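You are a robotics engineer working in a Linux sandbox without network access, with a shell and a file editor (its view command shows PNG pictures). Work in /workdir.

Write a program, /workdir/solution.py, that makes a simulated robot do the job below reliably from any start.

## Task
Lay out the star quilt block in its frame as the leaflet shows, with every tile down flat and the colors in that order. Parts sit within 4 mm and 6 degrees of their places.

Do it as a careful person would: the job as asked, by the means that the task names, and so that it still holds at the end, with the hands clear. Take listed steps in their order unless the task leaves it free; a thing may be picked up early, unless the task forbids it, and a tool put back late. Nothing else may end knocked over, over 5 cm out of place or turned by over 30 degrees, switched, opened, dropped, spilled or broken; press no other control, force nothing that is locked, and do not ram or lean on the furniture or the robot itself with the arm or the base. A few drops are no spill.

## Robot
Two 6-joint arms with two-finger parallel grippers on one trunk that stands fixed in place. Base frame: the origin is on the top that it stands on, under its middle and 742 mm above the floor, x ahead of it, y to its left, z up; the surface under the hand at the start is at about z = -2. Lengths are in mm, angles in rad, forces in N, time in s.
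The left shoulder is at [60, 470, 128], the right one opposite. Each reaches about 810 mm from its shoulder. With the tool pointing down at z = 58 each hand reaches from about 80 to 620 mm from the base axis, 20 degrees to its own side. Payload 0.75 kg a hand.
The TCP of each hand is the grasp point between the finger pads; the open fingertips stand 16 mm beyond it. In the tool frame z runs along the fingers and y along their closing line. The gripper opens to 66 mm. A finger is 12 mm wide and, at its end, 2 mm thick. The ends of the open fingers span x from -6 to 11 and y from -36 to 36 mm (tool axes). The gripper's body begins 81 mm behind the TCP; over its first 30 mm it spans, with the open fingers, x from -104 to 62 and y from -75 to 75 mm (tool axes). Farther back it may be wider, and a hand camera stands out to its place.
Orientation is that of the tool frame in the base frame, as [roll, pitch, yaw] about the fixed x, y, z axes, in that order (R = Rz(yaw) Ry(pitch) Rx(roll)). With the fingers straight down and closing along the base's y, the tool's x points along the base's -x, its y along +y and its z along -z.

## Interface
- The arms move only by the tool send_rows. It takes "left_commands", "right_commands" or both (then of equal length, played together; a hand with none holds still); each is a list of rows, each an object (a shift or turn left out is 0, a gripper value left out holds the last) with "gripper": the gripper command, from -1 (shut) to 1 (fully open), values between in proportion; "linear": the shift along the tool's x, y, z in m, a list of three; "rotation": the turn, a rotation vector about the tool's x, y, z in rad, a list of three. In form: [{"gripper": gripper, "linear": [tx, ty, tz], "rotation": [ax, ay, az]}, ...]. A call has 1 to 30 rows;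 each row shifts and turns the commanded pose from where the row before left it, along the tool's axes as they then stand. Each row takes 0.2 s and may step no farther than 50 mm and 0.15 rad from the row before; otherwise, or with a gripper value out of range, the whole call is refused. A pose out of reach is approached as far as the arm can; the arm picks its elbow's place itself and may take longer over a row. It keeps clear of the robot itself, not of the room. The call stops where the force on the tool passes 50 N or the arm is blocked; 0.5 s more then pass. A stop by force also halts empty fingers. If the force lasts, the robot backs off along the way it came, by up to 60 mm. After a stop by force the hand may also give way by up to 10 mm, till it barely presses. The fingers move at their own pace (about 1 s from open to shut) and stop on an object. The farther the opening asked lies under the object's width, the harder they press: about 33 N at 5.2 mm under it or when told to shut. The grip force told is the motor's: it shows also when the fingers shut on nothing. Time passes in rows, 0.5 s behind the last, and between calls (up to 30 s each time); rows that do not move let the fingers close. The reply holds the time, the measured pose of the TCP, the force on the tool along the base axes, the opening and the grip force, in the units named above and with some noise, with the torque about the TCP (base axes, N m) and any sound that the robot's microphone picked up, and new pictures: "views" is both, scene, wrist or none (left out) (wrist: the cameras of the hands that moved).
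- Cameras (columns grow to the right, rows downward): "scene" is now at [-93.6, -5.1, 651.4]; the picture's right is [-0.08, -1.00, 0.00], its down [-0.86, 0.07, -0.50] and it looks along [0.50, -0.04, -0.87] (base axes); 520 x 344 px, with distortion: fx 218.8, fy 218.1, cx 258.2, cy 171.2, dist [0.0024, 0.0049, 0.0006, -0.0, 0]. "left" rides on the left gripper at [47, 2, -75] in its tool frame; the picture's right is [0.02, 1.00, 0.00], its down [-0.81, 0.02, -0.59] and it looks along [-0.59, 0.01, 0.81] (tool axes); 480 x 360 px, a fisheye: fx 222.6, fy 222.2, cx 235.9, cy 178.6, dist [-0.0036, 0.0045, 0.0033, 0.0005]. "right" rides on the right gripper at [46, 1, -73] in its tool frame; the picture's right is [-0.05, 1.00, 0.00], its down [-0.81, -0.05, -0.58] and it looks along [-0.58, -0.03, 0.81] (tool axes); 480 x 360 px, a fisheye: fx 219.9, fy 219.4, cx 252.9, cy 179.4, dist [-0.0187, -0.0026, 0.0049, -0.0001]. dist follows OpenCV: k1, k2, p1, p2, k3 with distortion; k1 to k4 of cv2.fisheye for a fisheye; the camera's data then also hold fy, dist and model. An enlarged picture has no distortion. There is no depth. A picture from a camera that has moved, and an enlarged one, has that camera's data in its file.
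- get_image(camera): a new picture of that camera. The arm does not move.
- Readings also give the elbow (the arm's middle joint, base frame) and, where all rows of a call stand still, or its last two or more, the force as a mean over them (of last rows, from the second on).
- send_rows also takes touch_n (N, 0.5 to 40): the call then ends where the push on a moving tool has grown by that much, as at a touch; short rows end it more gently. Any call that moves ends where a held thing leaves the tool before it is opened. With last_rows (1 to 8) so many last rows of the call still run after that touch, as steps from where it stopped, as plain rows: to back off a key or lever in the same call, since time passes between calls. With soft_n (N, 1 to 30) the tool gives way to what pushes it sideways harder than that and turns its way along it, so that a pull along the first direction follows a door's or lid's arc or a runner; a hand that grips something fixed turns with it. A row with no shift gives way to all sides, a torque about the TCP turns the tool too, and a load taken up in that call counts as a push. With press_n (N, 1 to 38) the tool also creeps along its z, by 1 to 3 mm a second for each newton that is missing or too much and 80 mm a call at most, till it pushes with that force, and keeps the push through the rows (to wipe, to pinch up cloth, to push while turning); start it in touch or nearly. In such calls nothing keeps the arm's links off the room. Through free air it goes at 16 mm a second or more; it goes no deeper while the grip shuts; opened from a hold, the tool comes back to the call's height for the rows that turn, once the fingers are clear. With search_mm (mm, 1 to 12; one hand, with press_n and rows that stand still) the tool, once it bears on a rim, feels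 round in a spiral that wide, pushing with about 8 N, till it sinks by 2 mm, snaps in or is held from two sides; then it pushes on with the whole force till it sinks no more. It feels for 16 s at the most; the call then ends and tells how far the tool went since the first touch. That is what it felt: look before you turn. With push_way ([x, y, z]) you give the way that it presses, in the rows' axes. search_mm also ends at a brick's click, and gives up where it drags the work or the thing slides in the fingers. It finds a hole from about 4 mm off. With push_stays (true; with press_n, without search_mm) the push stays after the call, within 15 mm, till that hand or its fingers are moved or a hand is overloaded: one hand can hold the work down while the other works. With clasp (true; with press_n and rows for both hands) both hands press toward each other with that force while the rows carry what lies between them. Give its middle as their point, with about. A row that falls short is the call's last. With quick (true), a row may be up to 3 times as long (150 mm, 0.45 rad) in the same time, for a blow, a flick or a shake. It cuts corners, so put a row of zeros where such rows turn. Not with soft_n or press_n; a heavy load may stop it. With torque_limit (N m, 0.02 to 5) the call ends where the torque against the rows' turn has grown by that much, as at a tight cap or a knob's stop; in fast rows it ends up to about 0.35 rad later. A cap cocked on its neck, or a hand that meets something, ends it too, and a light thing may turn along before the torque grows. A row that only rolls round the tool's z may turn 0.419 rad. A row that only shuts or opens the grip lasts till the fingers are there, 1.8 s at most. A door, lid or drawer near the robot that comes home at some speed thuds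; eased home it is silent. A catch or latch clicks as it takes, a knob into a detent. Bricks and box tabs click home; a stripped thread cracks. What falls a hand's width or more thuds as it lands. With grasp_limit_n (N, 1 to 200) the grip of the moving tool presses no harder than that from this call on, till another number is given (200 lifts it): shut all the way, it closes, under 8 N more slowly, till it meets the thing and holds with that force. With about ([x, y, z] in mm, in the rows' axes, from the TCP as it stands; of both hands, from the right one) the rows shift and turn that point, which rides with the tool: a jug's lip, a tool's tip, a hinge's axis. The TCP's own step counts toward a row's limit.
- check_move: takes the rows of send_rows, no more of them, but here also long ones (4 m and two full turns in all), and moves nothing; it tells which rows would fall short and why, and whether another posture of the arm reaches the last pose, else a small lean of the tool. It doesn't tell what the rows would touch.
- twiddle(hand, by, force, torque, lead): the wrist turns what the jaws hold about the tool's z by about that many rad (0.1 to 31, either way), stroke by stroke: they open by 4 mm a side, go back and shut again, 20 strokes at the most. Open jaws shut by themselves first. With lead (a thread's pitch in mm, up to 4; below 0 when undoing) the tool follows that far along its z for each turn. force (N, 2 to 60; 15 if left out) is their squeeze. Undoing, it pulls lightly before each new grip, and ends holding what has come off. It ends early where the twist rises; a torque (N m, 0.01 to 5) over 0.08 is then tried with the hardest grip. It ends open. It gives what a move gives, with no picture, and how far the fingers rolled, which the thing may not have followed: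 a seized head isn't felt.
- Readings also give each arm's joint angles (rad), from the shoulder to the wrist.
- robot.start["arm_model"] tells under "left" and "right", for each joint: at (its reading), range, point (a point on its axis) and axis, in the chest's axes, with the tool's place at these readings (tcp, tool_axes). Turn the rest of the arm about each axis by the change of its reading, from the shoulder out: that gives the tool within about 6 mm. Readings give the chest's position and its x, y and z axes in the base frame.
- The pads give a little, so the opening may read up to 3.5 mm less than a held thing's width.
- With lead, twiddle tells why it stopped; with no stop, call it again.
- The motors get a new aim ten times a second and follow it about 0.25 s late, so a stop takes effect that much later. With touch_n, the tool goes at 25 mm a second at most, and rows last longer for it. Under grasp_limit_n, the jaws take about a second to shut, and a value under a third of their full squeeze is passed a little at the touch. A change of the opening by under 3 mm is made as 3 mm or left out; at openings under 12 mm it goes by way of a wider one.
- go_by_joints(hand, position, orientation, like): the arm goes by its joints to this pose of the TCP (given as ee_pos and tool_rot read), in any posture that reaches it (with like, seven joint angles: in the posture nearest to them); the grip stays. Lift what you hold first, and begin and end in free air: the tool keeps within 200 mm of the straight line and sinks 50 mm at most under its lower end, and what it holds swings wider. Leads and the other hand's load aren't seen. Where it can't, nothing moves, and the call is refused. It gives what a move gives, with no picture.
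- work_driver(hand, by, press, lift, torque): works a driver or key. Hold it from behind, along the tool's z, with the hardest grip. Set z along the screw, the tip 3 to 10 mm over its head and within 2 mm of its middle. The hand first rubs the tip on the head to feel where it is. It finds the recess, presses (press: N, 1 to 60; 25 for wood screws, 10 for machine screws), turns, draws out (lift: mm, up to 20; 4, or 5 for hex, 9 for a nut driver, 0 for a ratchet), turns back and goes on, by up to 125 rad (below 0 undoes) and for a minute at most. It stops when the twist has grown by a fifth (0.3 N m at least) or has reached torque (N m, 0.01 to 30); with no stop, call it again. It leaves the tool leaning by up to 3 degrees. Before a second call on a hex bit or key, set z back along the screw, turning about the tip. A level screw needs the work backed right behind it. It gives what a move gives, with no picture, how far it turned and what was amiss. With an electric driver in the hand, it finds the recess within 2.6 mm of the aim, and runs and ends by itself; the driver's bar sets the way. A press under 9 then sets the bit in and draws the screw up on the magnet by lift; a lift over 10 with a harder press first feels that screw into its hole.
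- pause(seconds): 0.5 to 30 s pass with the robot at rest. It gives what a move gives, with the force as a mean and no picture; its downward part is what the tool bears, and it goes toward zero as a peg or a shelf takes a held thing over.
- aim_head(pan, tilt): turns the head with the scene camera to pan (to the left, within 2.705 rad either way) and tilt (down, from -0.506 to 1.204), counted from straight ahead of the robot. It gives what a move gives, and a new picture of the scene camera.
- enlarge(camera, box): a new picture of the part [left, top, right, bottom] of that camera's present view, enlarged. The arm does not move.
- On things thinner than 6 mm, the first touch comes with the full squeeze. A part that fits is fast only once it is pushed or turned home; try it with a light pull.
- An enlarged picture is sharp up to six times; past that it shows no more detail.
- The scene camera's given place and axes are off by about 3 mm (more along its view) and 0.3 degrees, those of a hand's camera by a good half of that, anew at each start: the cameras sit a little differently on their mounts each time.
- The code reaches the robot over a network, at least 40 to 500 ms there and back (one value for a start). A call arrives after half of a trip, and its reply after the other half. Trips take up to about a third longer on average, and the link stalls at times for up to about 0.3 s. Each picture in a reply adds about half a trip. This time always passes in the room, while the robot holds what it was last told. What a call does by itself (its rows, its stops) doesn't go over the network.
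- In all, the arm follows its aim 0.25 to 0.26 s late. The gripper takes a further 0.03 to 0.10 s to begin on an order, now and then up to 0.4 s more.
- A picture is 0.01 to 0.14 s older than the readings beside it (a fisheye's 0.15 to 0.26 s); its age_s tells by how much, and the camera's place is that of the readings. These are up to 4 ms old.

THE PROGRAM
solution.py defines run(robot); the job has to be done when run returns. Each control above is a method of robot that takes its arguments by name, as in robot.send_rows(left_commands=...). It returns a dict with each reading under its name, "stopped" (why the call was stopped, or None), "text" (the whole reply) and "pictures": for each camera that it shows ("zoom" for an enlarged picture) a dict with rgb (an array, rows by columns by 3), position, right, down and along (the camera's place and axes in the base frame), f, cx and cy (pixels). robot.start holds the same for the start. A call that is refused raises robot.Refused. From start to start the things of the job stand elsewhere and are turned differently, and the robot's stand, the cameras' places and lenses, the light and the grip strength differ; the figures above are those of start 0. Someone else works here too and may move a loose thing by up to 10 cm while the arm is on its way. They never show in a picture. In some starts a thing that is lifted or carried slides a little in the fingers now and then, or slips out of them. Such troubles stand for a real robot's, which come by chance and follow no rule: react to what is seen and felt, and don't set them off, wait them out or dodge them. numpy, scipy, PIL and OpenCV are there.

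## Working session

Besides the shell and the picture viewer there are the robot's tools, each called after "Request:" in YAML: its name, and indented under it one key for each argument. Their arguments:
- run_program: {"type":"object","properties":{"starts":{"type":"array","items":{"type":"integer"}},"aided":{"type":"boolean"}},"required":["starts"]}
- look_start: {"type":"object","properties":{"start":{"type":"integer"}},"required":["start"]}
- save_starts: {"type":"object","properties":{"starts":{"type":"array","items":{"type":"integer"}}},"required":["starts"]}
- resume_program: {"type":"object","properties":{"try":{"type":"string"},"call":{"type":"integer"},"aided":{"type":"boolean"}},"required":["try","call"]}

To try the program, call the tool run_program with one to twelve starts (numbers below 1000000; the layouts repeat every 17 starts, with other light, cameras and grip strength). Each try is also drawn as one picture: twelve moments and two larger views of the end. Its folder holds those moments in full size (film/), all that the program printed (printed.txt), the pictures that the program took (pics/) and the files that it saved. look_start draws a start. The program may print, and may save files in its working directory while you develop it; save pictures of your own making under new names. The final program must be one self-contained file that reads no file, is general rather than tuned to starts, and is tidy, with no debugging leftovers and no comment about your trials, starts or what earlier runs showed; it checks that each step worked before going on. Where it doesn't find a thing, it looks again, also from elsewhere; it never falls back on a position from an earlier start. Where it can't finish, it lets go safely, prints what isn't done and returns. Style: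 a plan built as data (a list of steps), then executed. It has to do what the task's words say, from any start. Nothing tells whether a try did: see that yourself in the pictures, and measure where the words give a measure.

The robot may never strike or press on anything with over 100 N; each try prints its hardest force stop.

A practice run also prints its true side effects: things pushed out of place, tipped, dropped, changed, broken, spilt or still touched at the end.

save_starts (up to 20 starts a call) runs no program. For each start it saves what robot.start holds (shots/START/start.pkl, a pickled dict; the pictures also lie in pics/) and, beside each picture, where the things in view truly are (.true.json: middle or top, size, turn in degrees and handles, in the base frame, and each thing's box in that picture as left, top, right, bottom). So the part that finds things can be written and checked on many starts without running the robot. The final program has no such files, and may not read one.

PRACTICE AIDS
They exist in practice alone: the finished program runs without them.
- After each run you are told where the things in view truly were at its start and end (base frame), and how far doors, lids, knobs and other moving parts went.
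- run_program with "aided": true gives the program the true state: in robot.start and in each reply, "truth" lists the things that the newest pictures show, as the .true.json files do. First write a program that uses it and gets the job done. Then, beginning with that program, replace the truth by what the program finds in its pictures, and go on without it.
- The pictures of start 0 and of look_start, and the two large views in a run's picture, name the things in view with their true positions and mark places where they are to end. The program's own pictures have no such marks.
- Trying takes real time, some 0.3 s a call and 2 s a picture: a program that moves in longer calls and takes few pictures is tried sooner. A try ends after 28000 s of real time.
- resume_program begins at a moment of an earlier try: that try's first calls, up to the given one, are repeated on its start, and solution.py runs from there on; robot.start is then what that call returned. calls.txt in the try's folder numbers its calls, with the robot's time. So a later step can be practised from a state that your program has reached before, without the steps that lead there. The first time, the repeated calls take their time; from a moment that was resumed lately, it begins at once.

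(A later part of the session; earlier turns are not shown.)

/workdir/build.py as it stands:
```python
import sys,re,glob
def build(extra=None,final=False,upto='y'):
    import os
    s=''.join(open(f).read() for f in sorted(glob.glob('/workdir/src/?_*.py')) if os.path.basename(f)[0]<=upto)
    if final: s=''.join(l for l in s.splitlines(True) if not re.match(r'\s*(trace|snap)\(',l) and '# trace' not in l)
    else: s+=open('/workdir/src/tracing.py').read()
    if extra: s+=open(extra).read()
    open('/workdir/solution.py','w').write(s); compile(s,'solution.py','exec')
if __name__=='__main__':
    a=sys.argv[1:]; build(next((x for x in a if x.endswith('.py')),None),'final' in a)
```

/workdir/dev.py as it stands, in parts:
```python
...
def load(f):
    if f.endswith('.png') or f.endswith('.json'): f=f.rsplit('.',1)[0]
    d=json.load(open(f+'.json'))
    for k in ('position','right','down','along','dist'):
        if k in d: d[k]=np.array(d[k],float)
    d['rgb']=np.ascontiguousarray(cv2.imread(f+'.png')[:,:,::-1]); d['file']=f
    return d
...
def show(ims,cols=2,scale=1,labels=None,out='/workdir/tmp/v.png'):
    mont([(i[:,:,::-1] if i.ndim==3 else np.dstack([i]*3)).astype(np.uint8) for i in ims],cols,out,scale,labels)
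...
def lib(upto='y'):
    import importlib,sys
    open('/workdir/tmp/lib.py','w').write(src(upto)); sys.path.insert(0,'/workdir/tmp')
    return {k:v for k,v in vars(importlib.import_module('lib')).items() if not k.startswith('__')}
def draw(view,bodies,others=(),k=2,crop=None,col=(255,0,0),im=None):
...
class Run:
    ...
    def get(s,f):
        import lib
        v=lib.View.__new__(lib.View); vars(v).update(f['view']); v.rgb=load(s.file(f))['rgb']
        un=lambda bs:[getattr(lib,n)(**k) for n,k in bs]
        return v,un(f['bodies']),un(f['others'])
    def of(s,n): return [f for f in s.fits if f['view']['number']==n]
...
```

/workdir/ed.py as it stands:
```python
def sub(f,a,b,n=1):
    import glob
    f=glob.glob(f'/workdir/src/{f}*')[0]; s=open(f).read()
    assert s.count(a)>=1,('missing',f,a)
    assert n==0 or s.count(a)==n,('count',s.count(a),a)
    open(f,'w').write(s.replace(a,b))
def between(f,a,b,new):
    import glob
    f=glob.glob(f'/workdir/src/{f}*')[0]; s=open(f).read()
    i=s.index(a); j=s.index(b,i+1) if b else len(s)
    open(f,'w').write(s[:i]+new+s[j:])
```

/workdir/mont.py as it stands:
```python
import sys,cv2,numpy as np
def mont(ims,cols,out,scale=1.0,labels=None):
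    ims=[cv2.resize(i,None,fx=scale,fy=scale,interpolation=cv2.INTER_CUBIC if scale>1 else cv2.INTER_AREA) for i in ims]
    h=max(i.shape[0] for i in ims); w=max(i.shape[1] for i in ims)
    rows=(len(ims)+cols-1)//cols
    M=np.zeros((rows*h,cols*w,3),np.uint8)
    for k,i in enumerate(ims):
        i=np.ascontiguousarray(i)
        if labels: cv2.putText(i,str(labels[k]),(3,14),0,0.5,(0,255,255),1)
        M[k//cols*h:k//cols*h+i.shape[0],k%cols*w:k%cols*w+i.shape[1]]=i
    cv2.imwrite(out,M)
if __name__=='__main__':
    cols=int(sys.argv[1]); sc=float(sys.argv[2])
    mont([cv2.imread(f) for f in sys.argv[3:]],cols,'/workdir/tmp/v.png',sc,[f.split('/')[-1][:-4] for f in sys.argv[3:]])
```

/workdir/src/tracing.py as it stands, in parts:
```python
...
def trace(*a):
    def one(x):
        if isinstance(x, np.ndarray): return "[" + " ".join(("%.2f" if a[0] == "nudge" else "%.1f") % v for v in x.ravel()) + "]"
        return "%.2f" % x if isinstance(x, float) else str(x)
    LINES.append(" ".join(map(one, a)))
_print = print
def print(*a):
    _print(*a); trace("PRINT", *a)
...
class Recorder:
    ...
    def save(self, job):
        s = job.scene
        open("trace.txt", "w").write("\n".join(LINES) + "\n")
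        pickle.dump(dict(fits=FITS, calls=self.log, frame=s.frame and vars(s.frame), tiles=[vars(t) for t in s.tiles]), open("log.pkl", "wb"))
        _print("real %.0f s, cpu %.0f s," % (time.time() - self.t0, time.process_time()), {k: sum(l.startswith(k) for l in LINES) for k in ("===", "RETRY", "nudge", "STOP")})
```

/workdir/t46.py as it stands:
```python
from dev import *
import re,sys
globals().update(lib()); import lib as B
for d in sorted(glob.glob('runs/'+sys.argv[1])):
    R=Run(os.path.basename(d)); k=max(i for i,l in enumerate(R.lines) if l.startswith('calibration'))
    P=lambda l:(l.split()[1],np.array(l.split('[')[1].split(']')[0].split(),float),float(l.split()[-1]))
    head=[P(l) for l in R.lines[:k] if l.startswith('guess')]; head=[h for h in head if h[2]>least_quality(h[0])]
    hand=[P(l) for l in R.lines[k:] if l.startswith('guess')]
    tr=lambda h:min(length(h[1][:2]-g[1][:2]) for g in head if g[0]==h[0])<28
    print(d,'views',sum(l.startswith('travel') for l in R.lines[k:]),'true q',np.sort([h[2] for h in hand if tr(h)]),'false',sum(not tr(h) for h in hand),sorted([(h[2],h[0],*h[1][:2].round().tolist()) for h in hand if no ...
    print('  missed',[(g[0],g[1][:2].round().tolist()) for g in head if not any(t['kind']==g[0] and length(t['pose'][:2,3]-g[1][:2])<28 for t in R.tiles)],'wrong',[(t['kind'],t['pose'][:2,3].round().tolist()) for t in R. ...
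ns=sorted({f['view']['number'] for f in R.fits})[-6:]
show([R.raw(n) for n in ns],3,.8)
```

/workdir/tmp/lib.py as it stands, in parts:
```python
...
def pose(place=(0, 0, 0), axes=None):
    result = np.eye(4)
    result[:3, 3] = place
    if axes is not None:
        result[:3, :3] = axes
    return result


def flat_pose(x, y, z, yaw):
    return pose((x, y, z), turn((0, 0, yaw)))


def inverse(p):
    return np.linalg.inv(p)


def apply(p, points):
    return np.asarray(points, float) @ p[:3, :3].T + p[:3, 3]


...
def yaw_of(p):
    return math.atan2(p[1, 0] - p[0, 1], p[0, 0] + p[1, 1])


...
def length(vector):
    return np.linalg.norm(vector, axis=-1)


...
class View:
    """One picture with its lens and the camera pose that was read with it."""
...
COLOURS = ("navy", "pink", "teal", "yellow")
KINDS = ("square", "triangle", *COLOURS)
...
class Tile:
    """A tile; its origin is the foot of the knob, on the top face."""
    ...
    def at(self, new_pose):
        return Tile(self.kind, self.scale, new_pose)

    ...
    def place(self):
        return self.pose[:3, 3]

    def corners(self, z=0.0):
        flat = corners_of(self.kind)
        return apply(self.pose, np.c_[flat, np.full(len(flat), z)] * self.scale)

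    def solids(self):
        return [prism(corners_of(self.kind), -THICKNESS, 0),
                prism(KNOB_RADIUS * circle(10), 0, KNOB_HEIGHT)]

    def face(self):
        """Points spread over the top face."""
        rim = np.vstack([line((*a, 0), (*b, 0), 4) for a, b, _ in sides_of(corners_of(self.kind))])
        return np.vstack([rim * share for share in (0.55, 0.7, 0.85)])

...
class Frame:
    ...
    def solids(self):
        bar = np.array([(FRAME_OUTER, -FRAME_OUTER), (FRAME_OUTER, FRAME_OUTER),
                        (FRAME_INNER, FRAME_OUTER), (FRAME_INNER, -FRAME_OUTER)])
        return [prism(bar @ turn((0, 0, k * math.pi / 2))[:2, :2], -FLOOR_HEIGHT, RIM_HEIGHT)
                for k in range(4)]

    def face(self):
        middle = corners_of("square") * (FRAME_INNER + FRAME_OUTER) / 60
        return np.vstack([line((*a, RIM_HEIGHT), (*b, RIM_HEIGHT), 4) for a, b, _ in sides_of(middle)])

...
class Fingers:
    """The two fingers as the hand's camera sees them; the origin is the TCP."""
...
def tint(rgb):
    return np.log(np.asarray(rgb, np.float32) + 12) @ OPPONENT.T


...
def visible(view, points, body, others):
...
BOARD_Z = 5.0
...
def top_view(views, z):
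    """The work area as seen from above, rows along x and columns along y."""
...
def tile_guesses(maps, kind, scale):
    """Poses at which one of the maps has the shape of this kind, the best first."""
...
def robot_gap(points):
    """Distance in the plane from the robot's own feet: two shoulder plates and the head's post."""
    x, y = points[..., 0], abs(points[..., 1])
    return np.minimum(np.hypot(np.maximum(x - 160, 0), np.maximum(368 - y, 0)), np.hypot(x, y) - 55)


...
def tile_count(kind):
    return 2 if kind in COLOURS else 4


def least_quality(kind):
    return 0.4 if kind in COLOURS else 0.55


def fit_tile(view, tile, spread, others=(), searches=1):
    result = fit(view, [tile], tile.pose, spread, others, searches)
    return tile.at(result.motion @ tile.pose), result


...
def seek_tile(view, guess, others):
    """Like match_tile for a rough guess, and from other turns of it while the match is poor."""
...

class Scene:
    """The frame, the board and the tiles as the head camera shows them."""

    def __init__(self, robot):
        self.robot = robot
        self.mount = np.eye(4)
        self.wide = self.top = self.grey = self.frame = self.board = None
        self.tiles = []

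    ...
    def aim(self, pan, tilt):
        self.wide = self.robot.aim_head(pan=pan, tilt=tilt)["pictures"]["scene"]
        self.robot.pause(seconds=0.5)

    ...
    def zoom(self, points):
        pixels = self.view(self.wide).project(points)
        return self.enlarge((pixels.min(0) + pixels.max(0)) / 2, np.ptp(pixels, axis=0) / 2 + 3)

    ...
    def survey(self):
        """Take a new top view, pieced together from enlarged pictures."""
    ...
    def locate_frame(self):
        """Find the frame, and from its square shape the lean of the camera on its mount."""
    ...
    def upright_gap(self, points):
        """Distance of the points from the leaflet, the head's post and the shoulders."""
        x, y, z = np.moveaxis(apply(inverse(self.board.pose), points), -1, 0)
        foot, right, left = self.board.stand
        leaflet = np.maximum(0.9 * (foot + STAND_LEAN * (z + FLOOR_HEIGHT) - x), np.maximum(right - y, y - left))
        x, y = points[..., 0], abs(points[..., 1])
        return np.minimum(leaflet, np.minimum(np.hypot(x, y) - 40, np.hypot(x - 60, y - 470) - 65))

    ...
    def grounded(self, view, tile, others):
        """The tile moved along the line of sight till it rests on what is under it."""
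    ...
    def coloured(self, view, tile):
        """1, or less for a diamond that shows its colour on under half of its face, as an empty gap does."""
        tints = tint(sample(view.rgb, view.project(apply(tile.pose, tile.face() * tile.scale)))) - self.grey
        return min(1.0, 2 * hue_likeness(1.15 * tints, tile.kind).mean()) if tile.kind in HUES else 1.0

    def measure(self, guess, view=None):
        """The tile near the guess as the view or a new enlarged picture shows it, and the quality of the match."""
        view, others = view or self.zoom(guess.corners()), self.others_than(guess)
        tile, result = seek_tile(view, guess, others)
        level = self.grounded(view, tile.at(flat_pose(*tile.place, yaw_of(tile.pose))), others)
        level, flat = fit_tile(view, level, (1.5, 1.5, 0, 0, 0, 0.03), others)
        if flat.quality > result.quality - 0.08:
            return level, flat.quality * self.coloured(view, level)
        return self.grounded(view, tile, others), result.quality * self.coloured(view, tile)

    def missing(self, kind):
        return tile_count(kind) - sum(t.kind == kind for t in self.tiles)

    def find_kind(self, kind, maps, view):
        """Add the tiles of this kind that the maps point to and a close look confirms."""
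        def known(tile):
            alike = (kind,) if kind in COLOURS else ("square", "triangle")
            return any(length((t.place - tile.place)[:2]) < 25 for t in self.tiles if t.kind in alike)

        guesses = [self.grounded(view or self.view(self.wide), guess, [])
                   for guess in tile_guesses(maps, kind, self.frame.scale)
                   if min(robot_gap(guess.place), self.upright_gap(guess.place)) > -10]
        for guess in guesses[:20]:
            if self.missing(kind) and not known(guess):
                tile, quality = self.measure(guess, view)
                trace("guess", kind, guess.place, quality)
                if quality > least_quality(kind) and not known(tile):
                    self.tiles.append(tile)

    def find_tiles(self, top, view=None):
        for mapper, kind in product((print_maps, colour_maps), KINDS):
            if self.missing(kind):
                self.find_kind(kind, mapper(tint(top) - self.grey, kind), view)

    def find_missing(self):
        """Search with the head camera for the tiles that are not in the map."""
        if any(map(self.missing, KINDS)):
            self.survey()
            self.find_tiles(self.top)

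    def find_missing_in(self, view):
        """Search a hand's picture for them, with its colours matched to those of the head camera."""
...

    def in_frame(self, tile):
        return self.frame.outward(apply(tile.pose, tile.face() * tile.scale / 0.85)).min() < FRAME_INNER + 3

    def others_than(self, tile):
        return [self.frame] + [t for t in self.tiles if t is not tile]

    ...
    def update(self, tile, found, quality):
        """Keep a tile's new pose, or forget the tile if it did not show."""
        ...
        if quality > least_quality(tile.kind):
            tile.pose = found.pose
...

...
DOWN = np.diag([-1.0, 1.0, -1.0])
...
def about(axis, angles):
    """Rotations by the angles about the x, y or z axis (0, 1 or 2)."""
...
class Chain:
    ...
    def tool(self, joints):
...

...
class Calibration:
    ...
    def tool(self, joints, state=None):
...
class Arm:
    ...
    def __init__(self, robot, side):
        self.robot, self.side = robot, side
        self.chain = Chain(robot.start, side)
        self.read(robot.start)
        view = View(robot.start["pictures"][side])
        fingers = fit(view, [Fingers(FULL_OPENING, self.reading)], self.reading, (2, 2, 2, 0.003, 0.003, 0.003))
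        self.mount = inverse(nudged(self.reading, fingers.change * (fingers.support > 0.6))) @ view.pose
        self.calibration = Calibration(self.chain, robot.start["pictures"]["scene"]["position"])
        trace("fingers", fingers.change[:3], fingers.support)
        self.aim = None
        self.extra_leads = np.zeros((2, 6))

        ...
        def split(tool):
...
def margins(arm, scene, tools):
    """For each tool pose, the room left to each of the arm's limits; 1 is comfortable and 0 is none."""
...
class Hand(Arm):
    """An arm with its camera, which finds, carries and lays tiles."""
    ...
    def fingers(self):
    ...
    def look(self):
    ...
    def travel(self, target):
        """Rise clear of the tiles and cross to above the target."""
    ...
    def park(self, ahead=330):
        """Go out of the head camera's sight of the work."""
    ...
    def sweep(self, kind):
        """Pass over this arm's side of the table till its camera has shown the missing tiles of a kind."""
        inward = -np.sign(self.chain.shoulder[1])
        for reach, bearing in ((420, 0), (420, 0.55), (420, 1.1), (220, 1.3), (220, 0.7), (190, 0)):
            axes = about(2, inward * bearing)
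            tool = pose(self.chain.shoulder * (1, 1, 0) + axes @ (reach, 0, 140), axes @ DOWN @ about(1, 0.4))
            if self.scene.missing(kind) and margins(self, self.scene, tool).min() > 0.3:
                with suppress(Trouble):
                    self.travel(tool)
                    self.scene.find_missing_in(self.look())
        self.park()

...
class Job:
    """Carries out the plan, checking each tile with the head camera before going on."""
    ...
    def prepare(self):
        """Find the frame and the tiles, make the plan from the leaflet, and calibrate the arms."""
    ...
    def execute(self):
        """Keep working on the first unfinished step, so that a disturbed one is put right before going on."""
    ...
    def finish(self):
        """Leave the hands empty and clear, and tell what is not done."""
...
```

```bash
cd /workdir && export OMP_NUM_THREADS=1 && ls runs | grep 027 && cat > t47.py <<'E'
from dev import *
import sys
globals().update(lib()); import lib as B
R=Run(sys.argv[1]); k=max(i for i,l in enumerate(R.lines) if l.startswith('calibration'))
P=lambda l:(l.split()[1],np.array(l.split('[')[1].split(']')[0].split(),float),float(l.split()[-1]))
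head=[P(l) for l in R.lines[:k] if l.startswith('guess')]; head=[h for h in head if h[2]>least_quality(h[0])]
ims=[];labs=[]
from dataclasses import replace
for f in R.fits:
    if f['view']['fisheye'] and len(f['bodies'])==1 and f['bodies'][0][0]=='Tile' and f['result']['quality']>0.6 and np.ndim(f['spread'])==1 and f['spread'][2]==0:
        b=f['bodies'][0][1]; p=(f['result']['motion']@b['pose'])[:3,3]
        if min(length(p[:2]-g[1][:2]) for g in head if g[0]==b['kind'])>28 and len(ims)<9:
            v,bs,o=R.get(f); bs=[replace(x,pose=f['result']['motion']@x.pose) for x in bs]
            ims.append(draw(v,bs,o,1)); labs.append('%s %.2f n%d d%d'%(b['kind'],f['result']['quality'],f['result']['count'],length(p-v.pose[:3,3])))
show(ims,3,1,labs)
E
python3 t47.py $(ls runs | grep 027 | head -1)
```

```text
027_start218
027_start231
027_start247Traceback (most recent call last):
  File "/workdir/t47.py", line 15, in <module>
    show(ims,3,1,labs)
    ~~~~^^^^^^^^^^^^^^
  File "/workdir/dev.py", line 13, in show
    mont([(i[:,:,::-1] if i.ndim==3 else np.dstack([i]*3)).astype(np.uint8) for i in ims],cols,out,scale,labels)
    ~~~~^^^^^^^^^^^^^^^^^^^^^^^^^^^^^^^^^^^^^^^^^^^^^^^^^^^^^^^^^^^^^^^^^^^^^^^^^^^^^^^^^^^^^^^^^^^^^^^^^^^^^^^^
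  File "/workdir/mont.py", line 4, in mont
    h=max(i.shape[0] for i in ims); w=max(i.shape[1] for i in ims)
ValueError: max() iterable argument is empty
```

View /workdir/tmp/v.png

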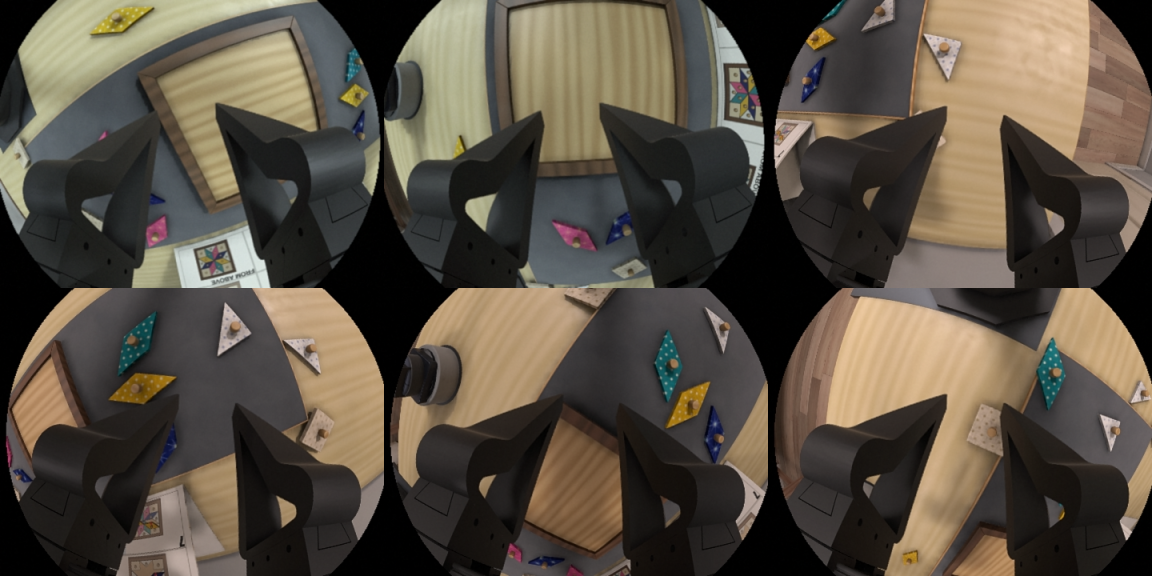

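```bash
cd /workdir && export OMP_NUM_THREADS=1 && python3 t46.py '027_*' | cut -c1-700; for d in runs/027_*; do ls $d/pics/*.png | sed 's/.*\///; s/.png//' | sort -n | tr '\n' ' ' | sed 's/_zoom/z/g; s/_left/L/g; s/_right/R/g'; echo; done; cat ed.py
```

```text
runs/027_start218 views 9 true q [0.21 0.4  0.56 0.62 0.78 0.79 0.84 0.85 0.85 0.89 0.9  0.91] false 44 [(0.7, 'square', 422.0, 202.0), (0.75, 'triangle', 674.0, 347.0), (0.81, 'triangle', 475.0, 169.0)]
  missed [('square', [313.0, -253.0]), ('square', [215.0, 396.0]), ('square', [592.0, -316.0]), ('triangle', [472.0, -261.0]), ('triangle', [266.0, 520.0]), ('triangle', [602.0, -162.0]), ('teal', [529.0, 85.0])] wrong [('square', [414.0, 187.0]), ('triangle', [474.0, 154.0]), ('square', [308.0, -80.0]), ('square', [300.0, -46.0]), ('triangle', [689.0, 354.0]), ('triangle', [258.0, 67.0]), ('teal', [495.0, 91.0])]
runs/027_start231 views 9 true q [0.59 0.77 0.86 0.86 0.91 0.91 0.96] false 45 [(0.68, 'triangle', 411.0, 184.0), (0.78, 'square', 297.0, 377.0), (0.89, 'square', 288.0, 226.0)]
  missed [('square', [107.0, 263.0]), ('square', [617.0, -325.0]), ('square', [334.0, -386.0]), ('triangle', [403.0, -247.0]), ('triangle', [294.0, 382.0]), ('triangle', [466.0, -358.0]), ('navy', [342.0, -267.0]), ('yellow', [440.0, -119.0]), ('yellow', [516.0, -117.0])] wrong [('square', [287.0, 382.0]), ('triangle', [288.0, 262.0]), ('square', [292.0, 230.0]), ('triangle', [408.0, 193.0]), ('triangle', [636.0, 318.0]), ('square', [324.0, -7.0])]
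runs/027_start247 views 9 true q [0.   0.   0.   0.   0.   0.   0.   0.61 0.68 0.7  0.71 0.82 0.82 0.84 0.9  0.91 0.93] false 56 [(0.83, 'triangle', 332.0, -111.0), (0.85, 'square', 163.0, 11.0), (0.93, 'triangle', 310.0, -113.0)]
  missed [('square', [407.0, -380.0]), ('square', [159.0, 237.0]), ('square', [211.0, -480.0]), ('triangle', [344.0, 325.0]), ('triangle', [296.0, -486.0]), ('triangle', [537.0, -456.0])] wrong [('square', [347.0, 329.0]), ('triangle', [442.0, 169.0]), ('triangle', [310.0, -155.0]), ('triangle', [313.0, -129.0]), ('square', [164.0, 21.0]), ('square', [731.0, 544.0])]
000L 000R 000_scene 009_scene 011z 012z 013z 014z 015z 016z 017z 018z 020z 021z 022z 023z 024z 025z 026z 027z 028z 029z 030z 032z 033z 034z 035z 036z 038z 039z 040z 041z 042z 043z 044z 046z 047z 048z 049z 050z 056L 060L 064L 068L 072L 076L 084R 089R 093R 097R 101R 105R 111L 115L 119L 122L 126L 129L 134R 
000L 000R 000_scene 009_scene 011z 012z 013z 014z 015z 016z 017z 018z 019z 020z 021z 023z 024z 025z 026z 027z 028z 029z 030z 031z 032z 033z 035z 036z 037z 038z 039z 040z 042z 043z 044z 045z 046z 048z 049z 050z 055L 059L 063L 067L 071L 075L 084R 089R 093R 097R 101R 105R 111L 115L 119L 122L 126L 129L 134R 
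000L 000R 000_scene 009_scene 011z 012z 013z 014z 015z 016z 017z 019z 020z 021z 022z 023z 024z 025z 026z 027z 029z 030z 031z 032z 033z 034z 035z 036z 038z 039z 040z 041z 042z 044z 045z 046z 047z 048z 050z 051z 056L 060L 064L 068L 072L 076L 085R 089R 093R 097R 101R 105R 111L 115L 119L 122L 126L 129L 134R 
def sub(f,a,b,n=1):
    import glob
    f=glob.glob(f'/workdir/src/{f}*')[0]; s=open(f).read()
    assert s.count(a)>=1,('missing',f,a)
    assert n==0 or s.count(a)==n,('count',s.count(a),a)
    open(f,'w').write(s.replace(a,b))
def between(f,a,b,new):
    import glob
    f=glob.glob(f'/workdir/src/{f}*')[0]; s=open(f).read()
    i=s.index(a); j=s.index(b,i+1) if b else len(s)
    open(f,'w').write(s[:i]+new+s[j:])
```

```bash
cd /workdir && export OMP_NUM_THREADS=1 && python3 - <<'E'
from ed import *
between('d_','    def measure(self, guess, view=None):','    def in_frame','''    def measure(self, guess, view=None):
        """The tile near the guess as the view or a new enlarged picture shows it, and the quality of the match."""
        view, others = view or self.zoom(guess.corners()), self.others_than(guess)
        tile, result = seek_tile(view, guess, others)
        level = self.grounded(view, tile.at(flat_pose(*tile.place, yaw_of(tile.pose))), others)
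        level, flat = fit_tile(view, level, (1.5, 1.5, 0, 0, 0, 0.03), others)
        if flat.quality > result.quality - 0.08:
            return level, flat.quality * self.coloured(view, level)
        return self.grounded(view, tile, others), result.quality * self.coloured(view, tile)

    def missing(self, kind):
        return tile_count(kind) - sum(t.kind == kind for t in self.tiles)

    def find_kind(self, kind, maps, view=None, fingers=None):
        """Add the tiles of this kind that the maps point to and a close look confirms."""
        def new(tile):
            alike = (kind,) if kind in COLOURS else ("square", "triangle")
            known = any(length((t.place - tile.place)[:2]) < 25 for t in self.tiles if t.kind in alike)
            return not known and (view is None or in_plain_view(view, tile, fingers))

        guesses = [self.grounded(view or self.view(self.wide), guess, [])
                   for guess in tile_guesses(maps, kind, self.frame.scale)
                   if min(robot_gap(guess.place), self.upright_gap(guess.place)) > -10]
        for guess in guesses[:20]:
            if self.missing(kind) and new(guess):
                tile, quality = self.measure(guess, view)
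                trace("guess", kind, tile.place, quality * new(tile))
                if quality > least_quality(kind) and new(tile):
                    self.tiles.append(tile)

    def find_missing(self):
        """Search with the head camera for the tiles that are not in the map."""
        if any(map(self.missing, KINDS)):
            self.survey()
        for mapper, kind in product((print_maps, colour_maps), KINDS):
            if self.missing(kind):
                self.find_kind(kind, mapper(tint(self.top) - self.grey, kind))

    def find_from_hand(self, kind, view, fingers):
        """Search a hand's picture for tiles of this kind, with its colours matched to those of the head camera."""
        top = top_view([view], BOARD_Z)
        shared = np.minimum(top, self.top).min(-1) > 50
        if shared.any():
            gain = np.median(self.top[shared] / top[shared], 0)
            view.rgb = np.float32(view.rgb * gain)
            for mapper in (print_maps, colour_maps):
                self.find_kind(kind, mapper(tint(top * gain) - self.grey, kind), view, fingers)

''')
sub('d_','class Scene:','''def in_plain_view(view, tile, fingers):
    """Tell whether a hand's picture shows all of the tile, clear of the fingers and from close by."""
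    outline = apply(tile.pose, tile.face() * tile.scale * 1.3)
    return length(tile.place - view.pose[:3, 3]) < 330 and visible(view, outline, fingers, []).all()


class Scene:''')
sub('h_','self.scene.find_missing_in(self.look())','self.scene.find_from_hand(kind, self.look(), self.fingers())')
E
cat > t48.py <<'E'
from dev import *
import sys,builtins
globals().update(lib()); import lib as B
from multiprocessing import Pool
class Replay:
    def __init__(s,d):
        fs=sorted(glob.glob(d+'/pics/*.png'),key=lambda p:int(os.path.basename(p).split('_')[0]))
        s.z=[f for f in fs if 'zoom' in f]; s.w=[f for f in fs if 'scene' in f][1]
    def pause(s,seconds): pass
    def aim_head(s,pan,tilt): return {'pictures':{'scene':load(s.w)}}
    def enlarge(s,camera,box): return {'pictures':{'zoom':load(s.z.pop(0))}}
def one(d):
    R=Run(os.path.basename(d)); k=max(i for i,l in enumerate(R.lines) if l.startswith('calibration'))
    P=lambda l:(l.split()[1],np.array(l.split('[')[1].split(']')[0].split(),float),float(l.split()[-1]))
    head=[P(l) for l in R.lines[:k] if l.startswith('guess')]; head=[h for h in head if h[2]>least_quality(h[0])]
    G=[]; B.trace=lambda *a:G.append(a[1:]) if a[0]=='guess' else None
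    S=Scene(Replay(d)); S.aim(0,0); assert S.locate_frame()
    last=int([l for l in R.lines[:k] if l.startswith('locate')][-1].split()[-1])
    mounts={}
    for f in R.fits:
        for n,o in f['others']:
            if n=='Fingers': mounts[f['view']['focal'][0]]=inverse(f['view']['pose'])@o['pose']
    found=set(); wrong=[]; ims=[]
    for n in sorted({f['view']['number'] for f in R.fits if f['view']['number']>last and f['view']['fisheye']}):
        for kind in KINDS:
            v=R.get(R.of(n)[0])[0]; S.tiles=[]; fg=Fingers(33,v.pose@mounts[v.focal[0]])
            S.find_from_hand(kind,v,fg)
            for t in S.tiles:
                m=[i for i,g in enumerate(head) if g[0]==kind and length(g[1][:2]-t.place[:2])<28]
                found|=set(m)
                if not m:
                    wrong.append((kind,t.place.round().tolist())); v.rgb=np.uint8(v.rgb.clip(0,255)); ims.append(draw(v,[t],[fg],1))
    tr=lambda h:min(length(h[1][:2]-g[1][:2]) for g in head if g[0]==h[0])<28
    print(d,'found',len(found),'true',np.sort([h[2] for h in G if tr(h)]),'\n false',np.sort([h[2] for h in G if not tr(h)])[-8:],'\n wrong',wrong,'\n missed',[(g[0],*g[1][:2].round().tolist()) for i,g in enumerate(head) if i not in found])
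    return ims
if __name__=='__main__':
    ims=sum(Pool(6).map(one,sorted(glob.glob('runs/'+sys.argv[1]))),[])
    if ims: show(ims[:9],3,.9)
E
time python3 t48.py '027_*'
```

```text
runs/027_start231 found 5 true [0.77 0.83 0.83 0.86 0.86 0.86 0.91] 
 false [0.41 0.41 0.41 0.41 0.43 0.45 0.47 0.48] 
 wrong [] 
 missed [('square', 107.0, 263.0), ('square', 617.0, -325.0), ('square', 334.0, -386.0), ('triangle', 403.0, -247.0), ('triangle', 294.0, 382.0), ('triangle', 466.0, -358.0), ('navy', 342.0, -267.0), ('pink', 141.0, 135.0), ('teal', 387.0, -152.0), ('yellow', 440.0, -119.0), ('yellow', 516.0, -117.0)]
runs/027_start218 found 4 true [0.84 0.87 0.89 0.9 ] 
 false [0.43 0.43 0.46 0.46 0.46 0.46 0.46 0.46] 
 wrong [] 
 missed [('square', 313.0, -253.0), ('square', 592.0, -316.0), ('square', 462.0, 524.0), ('triangle', 472.0, -261.0), ('triangle', 266.0, 520.0), ('triangle', 602.0, -162.0), ('navy', 300.0, 283.0), ('pink', 161.0, 205.0), ('teal', 501.0, -105.0), ('teal', 529.0, 85.0), ('yellow', 143.0, -96.0), ('yellow', 373.0, -136.0)]
runs/027_start247 found 6 true [0.61 0.73 0.81 0.82 0.82 0.82 0.84 0.87 0.87 0.88] 
 false [0.43 0.44 0.44 0.45 0.49 0.49 0.51 0.52] 
 wrong [] 
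 missed [('square', 407.0, -380.0), ('square', 159.0, 237.0), ('square', 211.0, -480.0), ('triangle', 296.0, -486.0), ('triangle', 537.0, -456.0), ('navy', 375.0, -244.0), ('navy', 438.0, 180.0), ('pink', 300.0, -265.0), ('pink', 462.0, -251.0), ('yellow', 127.0, -147.0)]
real	2m10.140s
user	3m22.652s
sys	0m0.764s
```

```bash
cd /workdir && export OMP_NUM_THREADS=1 && cat > t49.py <<'E'
from t48 import *
B.trace=lambda *a:None
S=Scene(Replay('runs/027_start218')); S.aim(0,0); S.locate_frame()
class Rb: start=pickle.load(open('shots/218/start.pkl','rb'))
H=Hand(Rb,'left',S); H.opening=33
v=View(Rb.start['pictures']['left'])
rng=np.random.default_rng(0)
T=[Tile(rng.choice(KINDS),1,flat_pose(x,y,10,rng.uniform(0,6.3))) for x in range(60,660,45) for y in range(0,600,45)]
T=[t for t in T if robot_gap(t.place)>25 and S.upright_gap(t.place)>25]
def cover(a):
    reach,bearing,h,lean=a
    axes=about(2,-bearing); tool=pose(H.chain.shoulder*(1,1,0)+axes@(reach,0,h),axes@DOWN@about(1,lean))
    if margins(H,S,tool).min()<.3: return None
    v.pose=tool@H.mount; fg=Fingers(33,tool); sol=fg.solids(); fg.solids=lambda:sol
    return np.array([in_plain_view(v,t,fg) for t in T])
A=list(product(range(150,651,50),(0,.3,.45,.6,.9,1.2,1.35),(110,150,190),(-.3,0,.3)))
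C=dict(zip(A,Pool(8).map(cover,A)))
for h,l in product((110,150,190),(-.3,0,.3)):
    c={a:x for a,x in C.items() if a[2:]==(h,l) and x is not None}; got=np.zeros(len(T),bool); out=[]
    for i in range(12):
        a=max(c,key=lambda a:(got|c[a]).sum()); got|=c[a]; out.append((*a[:2],round(float(got.mean()),2)))
    print(h,l,'reach',min(a[0] for a in c),max(a[0] for a in c),'all',np.any(list(c.values()),0).mean().round(2),out[5],out[8],out[11])
pickle.dump((C,[t.place for t in T]),open('tmp/cover.pkl','wb'))
E
time python3 t49.py
```

```text
110 -0.3 reach 200 600 all 0.88 (300, 0, 0.49) (250, 0.45, 0.62) (450, 0.9, 0.7)
110 0 reach 150 550 all 0.91 (250, 0, 0.44) (300, 0.6, 0.57) (350, 1.35, 0.66)
110 0.3 reach 150 500 all 0.86 (450, 0.6, 0.49) (150, 0.6, 0.62) (500, 1.2, 0.71)
150 -0.3 reach 200 600 all 0.89 (200, 0.3, 0.61) (350, 1.2, 0.75) (200, 1.2, 0.82)
150 0 reach 150 550 all 0.97 (450, 0.9, 0.59) (400, 0, 0.73) (200, 1.35, 0.84)
150 0.3 reach 150 500 all 0.87 (400, 0, 0.62) (500, 0, 0.76) (150, 0.9, 0.84)
190 -0.3 reach 200 600 all 0.88 (450, 0.9, 0.65) (500, 0.9, 0.8) (200, 0, 0.87)
190 0 reach 150 500 all 0.92 (500, 0, 0.63) (400, 0.9, 0.78) (450, 1.35, 0.86)
190 0.3 reach 150 450 all 0.81 (150, 0.3, 0.63) (150, 0.6, 0.73) (150, 0, 0.76)
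real	0m11.898s
user	0m19.952s
sys	0m0.258s
```

```bash
cd /workdir && export OMP_NUM_THREADS=1 && sed -i '/^A=list/,$d' t49.py && cat >> t49.py <<'E'
def tot(k):
    rs,bs,h,l=k; c=[cover((r,b,h,l)) for r in rs for b in bs]; g=np.any([x for x in c if x is not None],0)
    return k,sum(x is not None for x in c),g.mean().round(2),[t.place[:2].astype(int).tolist() for t,x in zip(T,g) if not x][:14]
K=list(product([(200,290,380,460,540),(180,270,360,450,540),(200,310,420,530)],[(0,.45,.9,1.35),(0,.6,1.2),(0,.4,.8,1.2)],(150,175),(0,-.12)))
for r in sorted(Pool(8).map(tot,K),key=lambda r:-r[2])[:8]: print(*r)
E
python3 t49.py
```

```text
((180, 270, 360, 450, 540), (0, 0.45, 0.9, 1.35), 175, -0.12) 19 0.92 [[60, 135], [60, 315], [105, 45], [195, 405], [195, 450], [195, 495], [195, 540], [240, 450], [375, 45], [510, 0], [510, 45], [645, 540]]
((180, 270, 360, 450, 540), (0, 0.4, 0.8, 1.2), 175, -0.12) 19 0.92 [[60, 315], [105, 135], [150, 45], [195, 0], [195, 405], [195, 450], [195, 495], [195, 540], [240, 450], [465, 0], [600, 405], [645, 540]]
((180, 270, 360, 450, 540), (0, 0.45, 0.9, 1.35), 175, 0) 19 0.91 [[60, 270], [195, 405], [195, 450], [195, 540], [375, 450], [420, 0], [465, 45], [510, 0], [510, 45], [645, 405], [645, 450], [645, 540], [645, 585]]
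((180, 270, 360, 450, 540), (0, 0.4, 0.8, 1.2), 175, 0) 19 0.91 [[105, 45], [150, 0], [195, 0], [195, 405], [195, 450], [195, 540], [465, 0], [510, 90], [510, 135], [645, 405], [645, 450], [645, 540], [645, 585]]
((200, 290, 380, 460, 540), (0, 0.45, 0.9, 1.35), 175, 0) 19 0.9 [[105, 45], [195, 405], [195, 450], [195, 495], [195, 540], [240, 450], [420, 0], [465, 45], [465, 540], [510, 0], [510, 45], [645, 405], [645, 450], [645, 540]]
((200, 290, 380, 460, 540), (0, 0.45, 0.9, 1.35), 175, -0.12) 19 0.9 [[60, 270], [60, 315], [105, 45], [105, 315], [195, 360], [195, 405], [195, 450], [195, 495], [195, 540], [195, 585], [240, 450], [375, 45], [510, 0], [510, 45]]
((200, 290, 380, 460, 540), (0, 0.4, 0.8, 1.2), 175, -0.12) 19 0.9 [[60, 270], [60, 315], [105, 315], [150, 45], [195, 0], [195, 360], [195, 405], [195, 450], [195, 495], [195, 540], [195, 585], [240, 450], [465, 0], [600, 405]]
((200, 290, 380, 460, 540), (0, 0.4, 0.8, 1.2), 175, 0) 19 0.89 [[60, 315], [105, 135], [150, 45], [195, 0], [195, 405], [195, 450], [195, 495], [195, 540], [465, 0], [465, 540], [510, 90], [510, 135], [645, 405], [645, 450]]
```

```bash
cd /workdir && export OMP_NUM_THREADS=1 && python3 - <<'E'
from ed import *
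between('h_','    def sweep(self, kind):','    def sight','''    def sweep(self, kind):
        """Pass over this arm's side of the table till its camera has shown the missing tiles of a kind."""
        inward = -np.sign(self.chain.shoulder[1])
        for bearing, reach in product((0, 0.45, 0.9, 1.35), range(180, 541, 90)):
            axes = about(2, inward * bearing)
            tool = pose(self.chain.shoulder * (1, 1, 0) + axes @ (reach, 0, 170), axes @ DOWN)
            if self.scene.missing(kind) and margins(self, self.scene, tool).min() > 0.3:
                with suppress(Trouble):
                    self.travel(tool)
                    self.scene.find_from_hand(kind, self.look(), self.fingers())
        self.park()

''')
E
cat > e4.py <<'E'


def run(robot):
    robot = Recorder(robot)
    job = Job(robot)
    try:
        job.prepare()
        S = job.scene
        rng = np.random.default_rng(int(abs(robot.start["left_ee_pos"][0]) * 10))
        t = S.tiles.pop(rng.integers(16)); at = t.place.copy()
        _print("hidden", t.kind, at)
        measure = S.measure
        def blind(guess, view=None):
            tile, q = measure(guess, view)
            return tile, q * (view is not None or length(tile.place - at) > 30)
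        S.measure = blind
        job.plan = [s for s in job.plan if s.kind == t.kind]
        try:
            job.execute()
        except Trouble as e:
            _print("STOP", e)
        job.finish()
    finally:
        robot.save(job)
E
python3 build.py e4.py; python3 t41.py 2>&1 | tail -30 | cut -c1-200
```

```text
210 npty missing [] [0.59 0.6  0.49] tilt err 0.5 16 [0.75 0.76 0.77] [298. 805.] [ 210. -148.  280.] 11s
212 npty missing [] [0.61 0.62 0.55] tilt err 0.3 16 [0.76 0.78 0.82] [294. 799.] [ 192. -210.  212.] 11s
231 npty missing [] [0.44 0.82 0.37] tilt err 0.7 16 [0.71 0.74 0.76] [299. 791.] [ 191. -208.  210.] 13s
203 npty missing [] [0.61 0.48 0.32] tilt err 0.7 16 [0.7  0.73 0.77] [298. 836.] [ 192. -210.  210.] 14s
209 npty missing [] [0.55 0.7  0.26] tilt err 0.3 16 [0.69 0.75 0.77] [307. 788.] [ 191. -206.  206.] 11s
249 npty missing [] [0.53 0.42 0.45] tilt err 0.5 16 [0.7  0.78 0.78] [300. 830.] [ 192. -210.  210.] 15s
238 npty missing [] [0.47 0.5  0.32] tilt err 0.4 16 [0.54 0.76 0.78] [311. 804.] [ 195. -210.  212.] 11s
104 npty missing [] [0.45 0.45 0.25] tilt err 0.5 16 [0.73 0.76 0.78] [308. 822.] [ 192. -212.  208.] 14s
204 npty missing [] [0.49 0.63 0.31] tilt err 0.3 16 [0.69 0.75 0.78] [311. 803.] [ 193. -210.  212.] 12s
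216 npty missing [] [0.36 0.4  0.36] tilt err 0.7 16 [0.65 0.77 0.81] [293. 837.] [ 189. -198.  224.] 12s
218 npty missing [] [0.58 0.5  0.8 ] tilt err 0.7 16 [0.58 0.62 0.72] [317. 855.] [ 192. -212.  212.] 15s
221 npty missing [] [0.53 0.56 0.32] tilt err 0.3 16 [0.68 0.78 0.8 ] [308. 798.] [ 192. -210.  208.] 13s
0 npty missing [] [0.35 0.54 0.31] tilt err 0.3 16 [0.53 0.73 0.77] [307. 795.] [ 194. -208.  208.] 13s
1 npty missing [] [1.11 0.52 2.17] tilt err 5.6 16 [0.75 0.75 0.8 ] [309. 803.] [ 194. -210.  210.] 13s
2 npty missing [] [0.62 0.68 0.24] tilt err 0.4 16 [0.56 0.78 0.79] [304. 810.] [ 188. -210.  206.] 14s
3 npty missing [] [1.07 0.56 0.49] tilt err 0.4 16 [0.68 0.77 0.8 ] [307. 838.] [ 192. -214.  212.] 12s
4 npty missing [] [0.57 0.75 0.96] tilt err 0.9 16 [0.77 0.81 0.81] [303. 792.] [ 191. -210.  210.] 10s
5 npty missing [] [0.76 0.58 0.45] tilt err 0.1 16 [0.78 0.8  0.81] [313. 804.] [ 192. -210.  210.] 11s
6 npty missing [] [0.6  0.57 0.5 ] tilt err 0.2 16 [0.82 0.83 0.83] [296. 802.] [ 209. -148.  280.] 10s
7 npty missing [] [0.43 0.57 0.43] tilt err 0.9 17 [0.42 0.74 0.74 0.76] [306. 823.] [ 196. -212.  214.] 17s
8 npty missing [] [0.55 0.48 0.55] tilt err 0.2 16 [0.78 0.81 0.82] [289. 786.] [ 188. -206.  208.] 12s
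9 npty missing [] [1.16 0.63 0.81] tilt err 1.5 16 [0.65 0.73 0.77] [317. 841.] [ 191. -226.  202.] 15s
10 npty missing [] [0.42 0.98 0.33] tilt err 0.9 16 [0.77 0.79 0.81] [299. 792.] [ 191. -208.  210.] 14s
11 npty missing [] [0.47 0.39 0.36] tilt err 0.5 16 [0.74 0.8  0.8 ] [303. 840.] [ 194. -212.  214.] 10s
```

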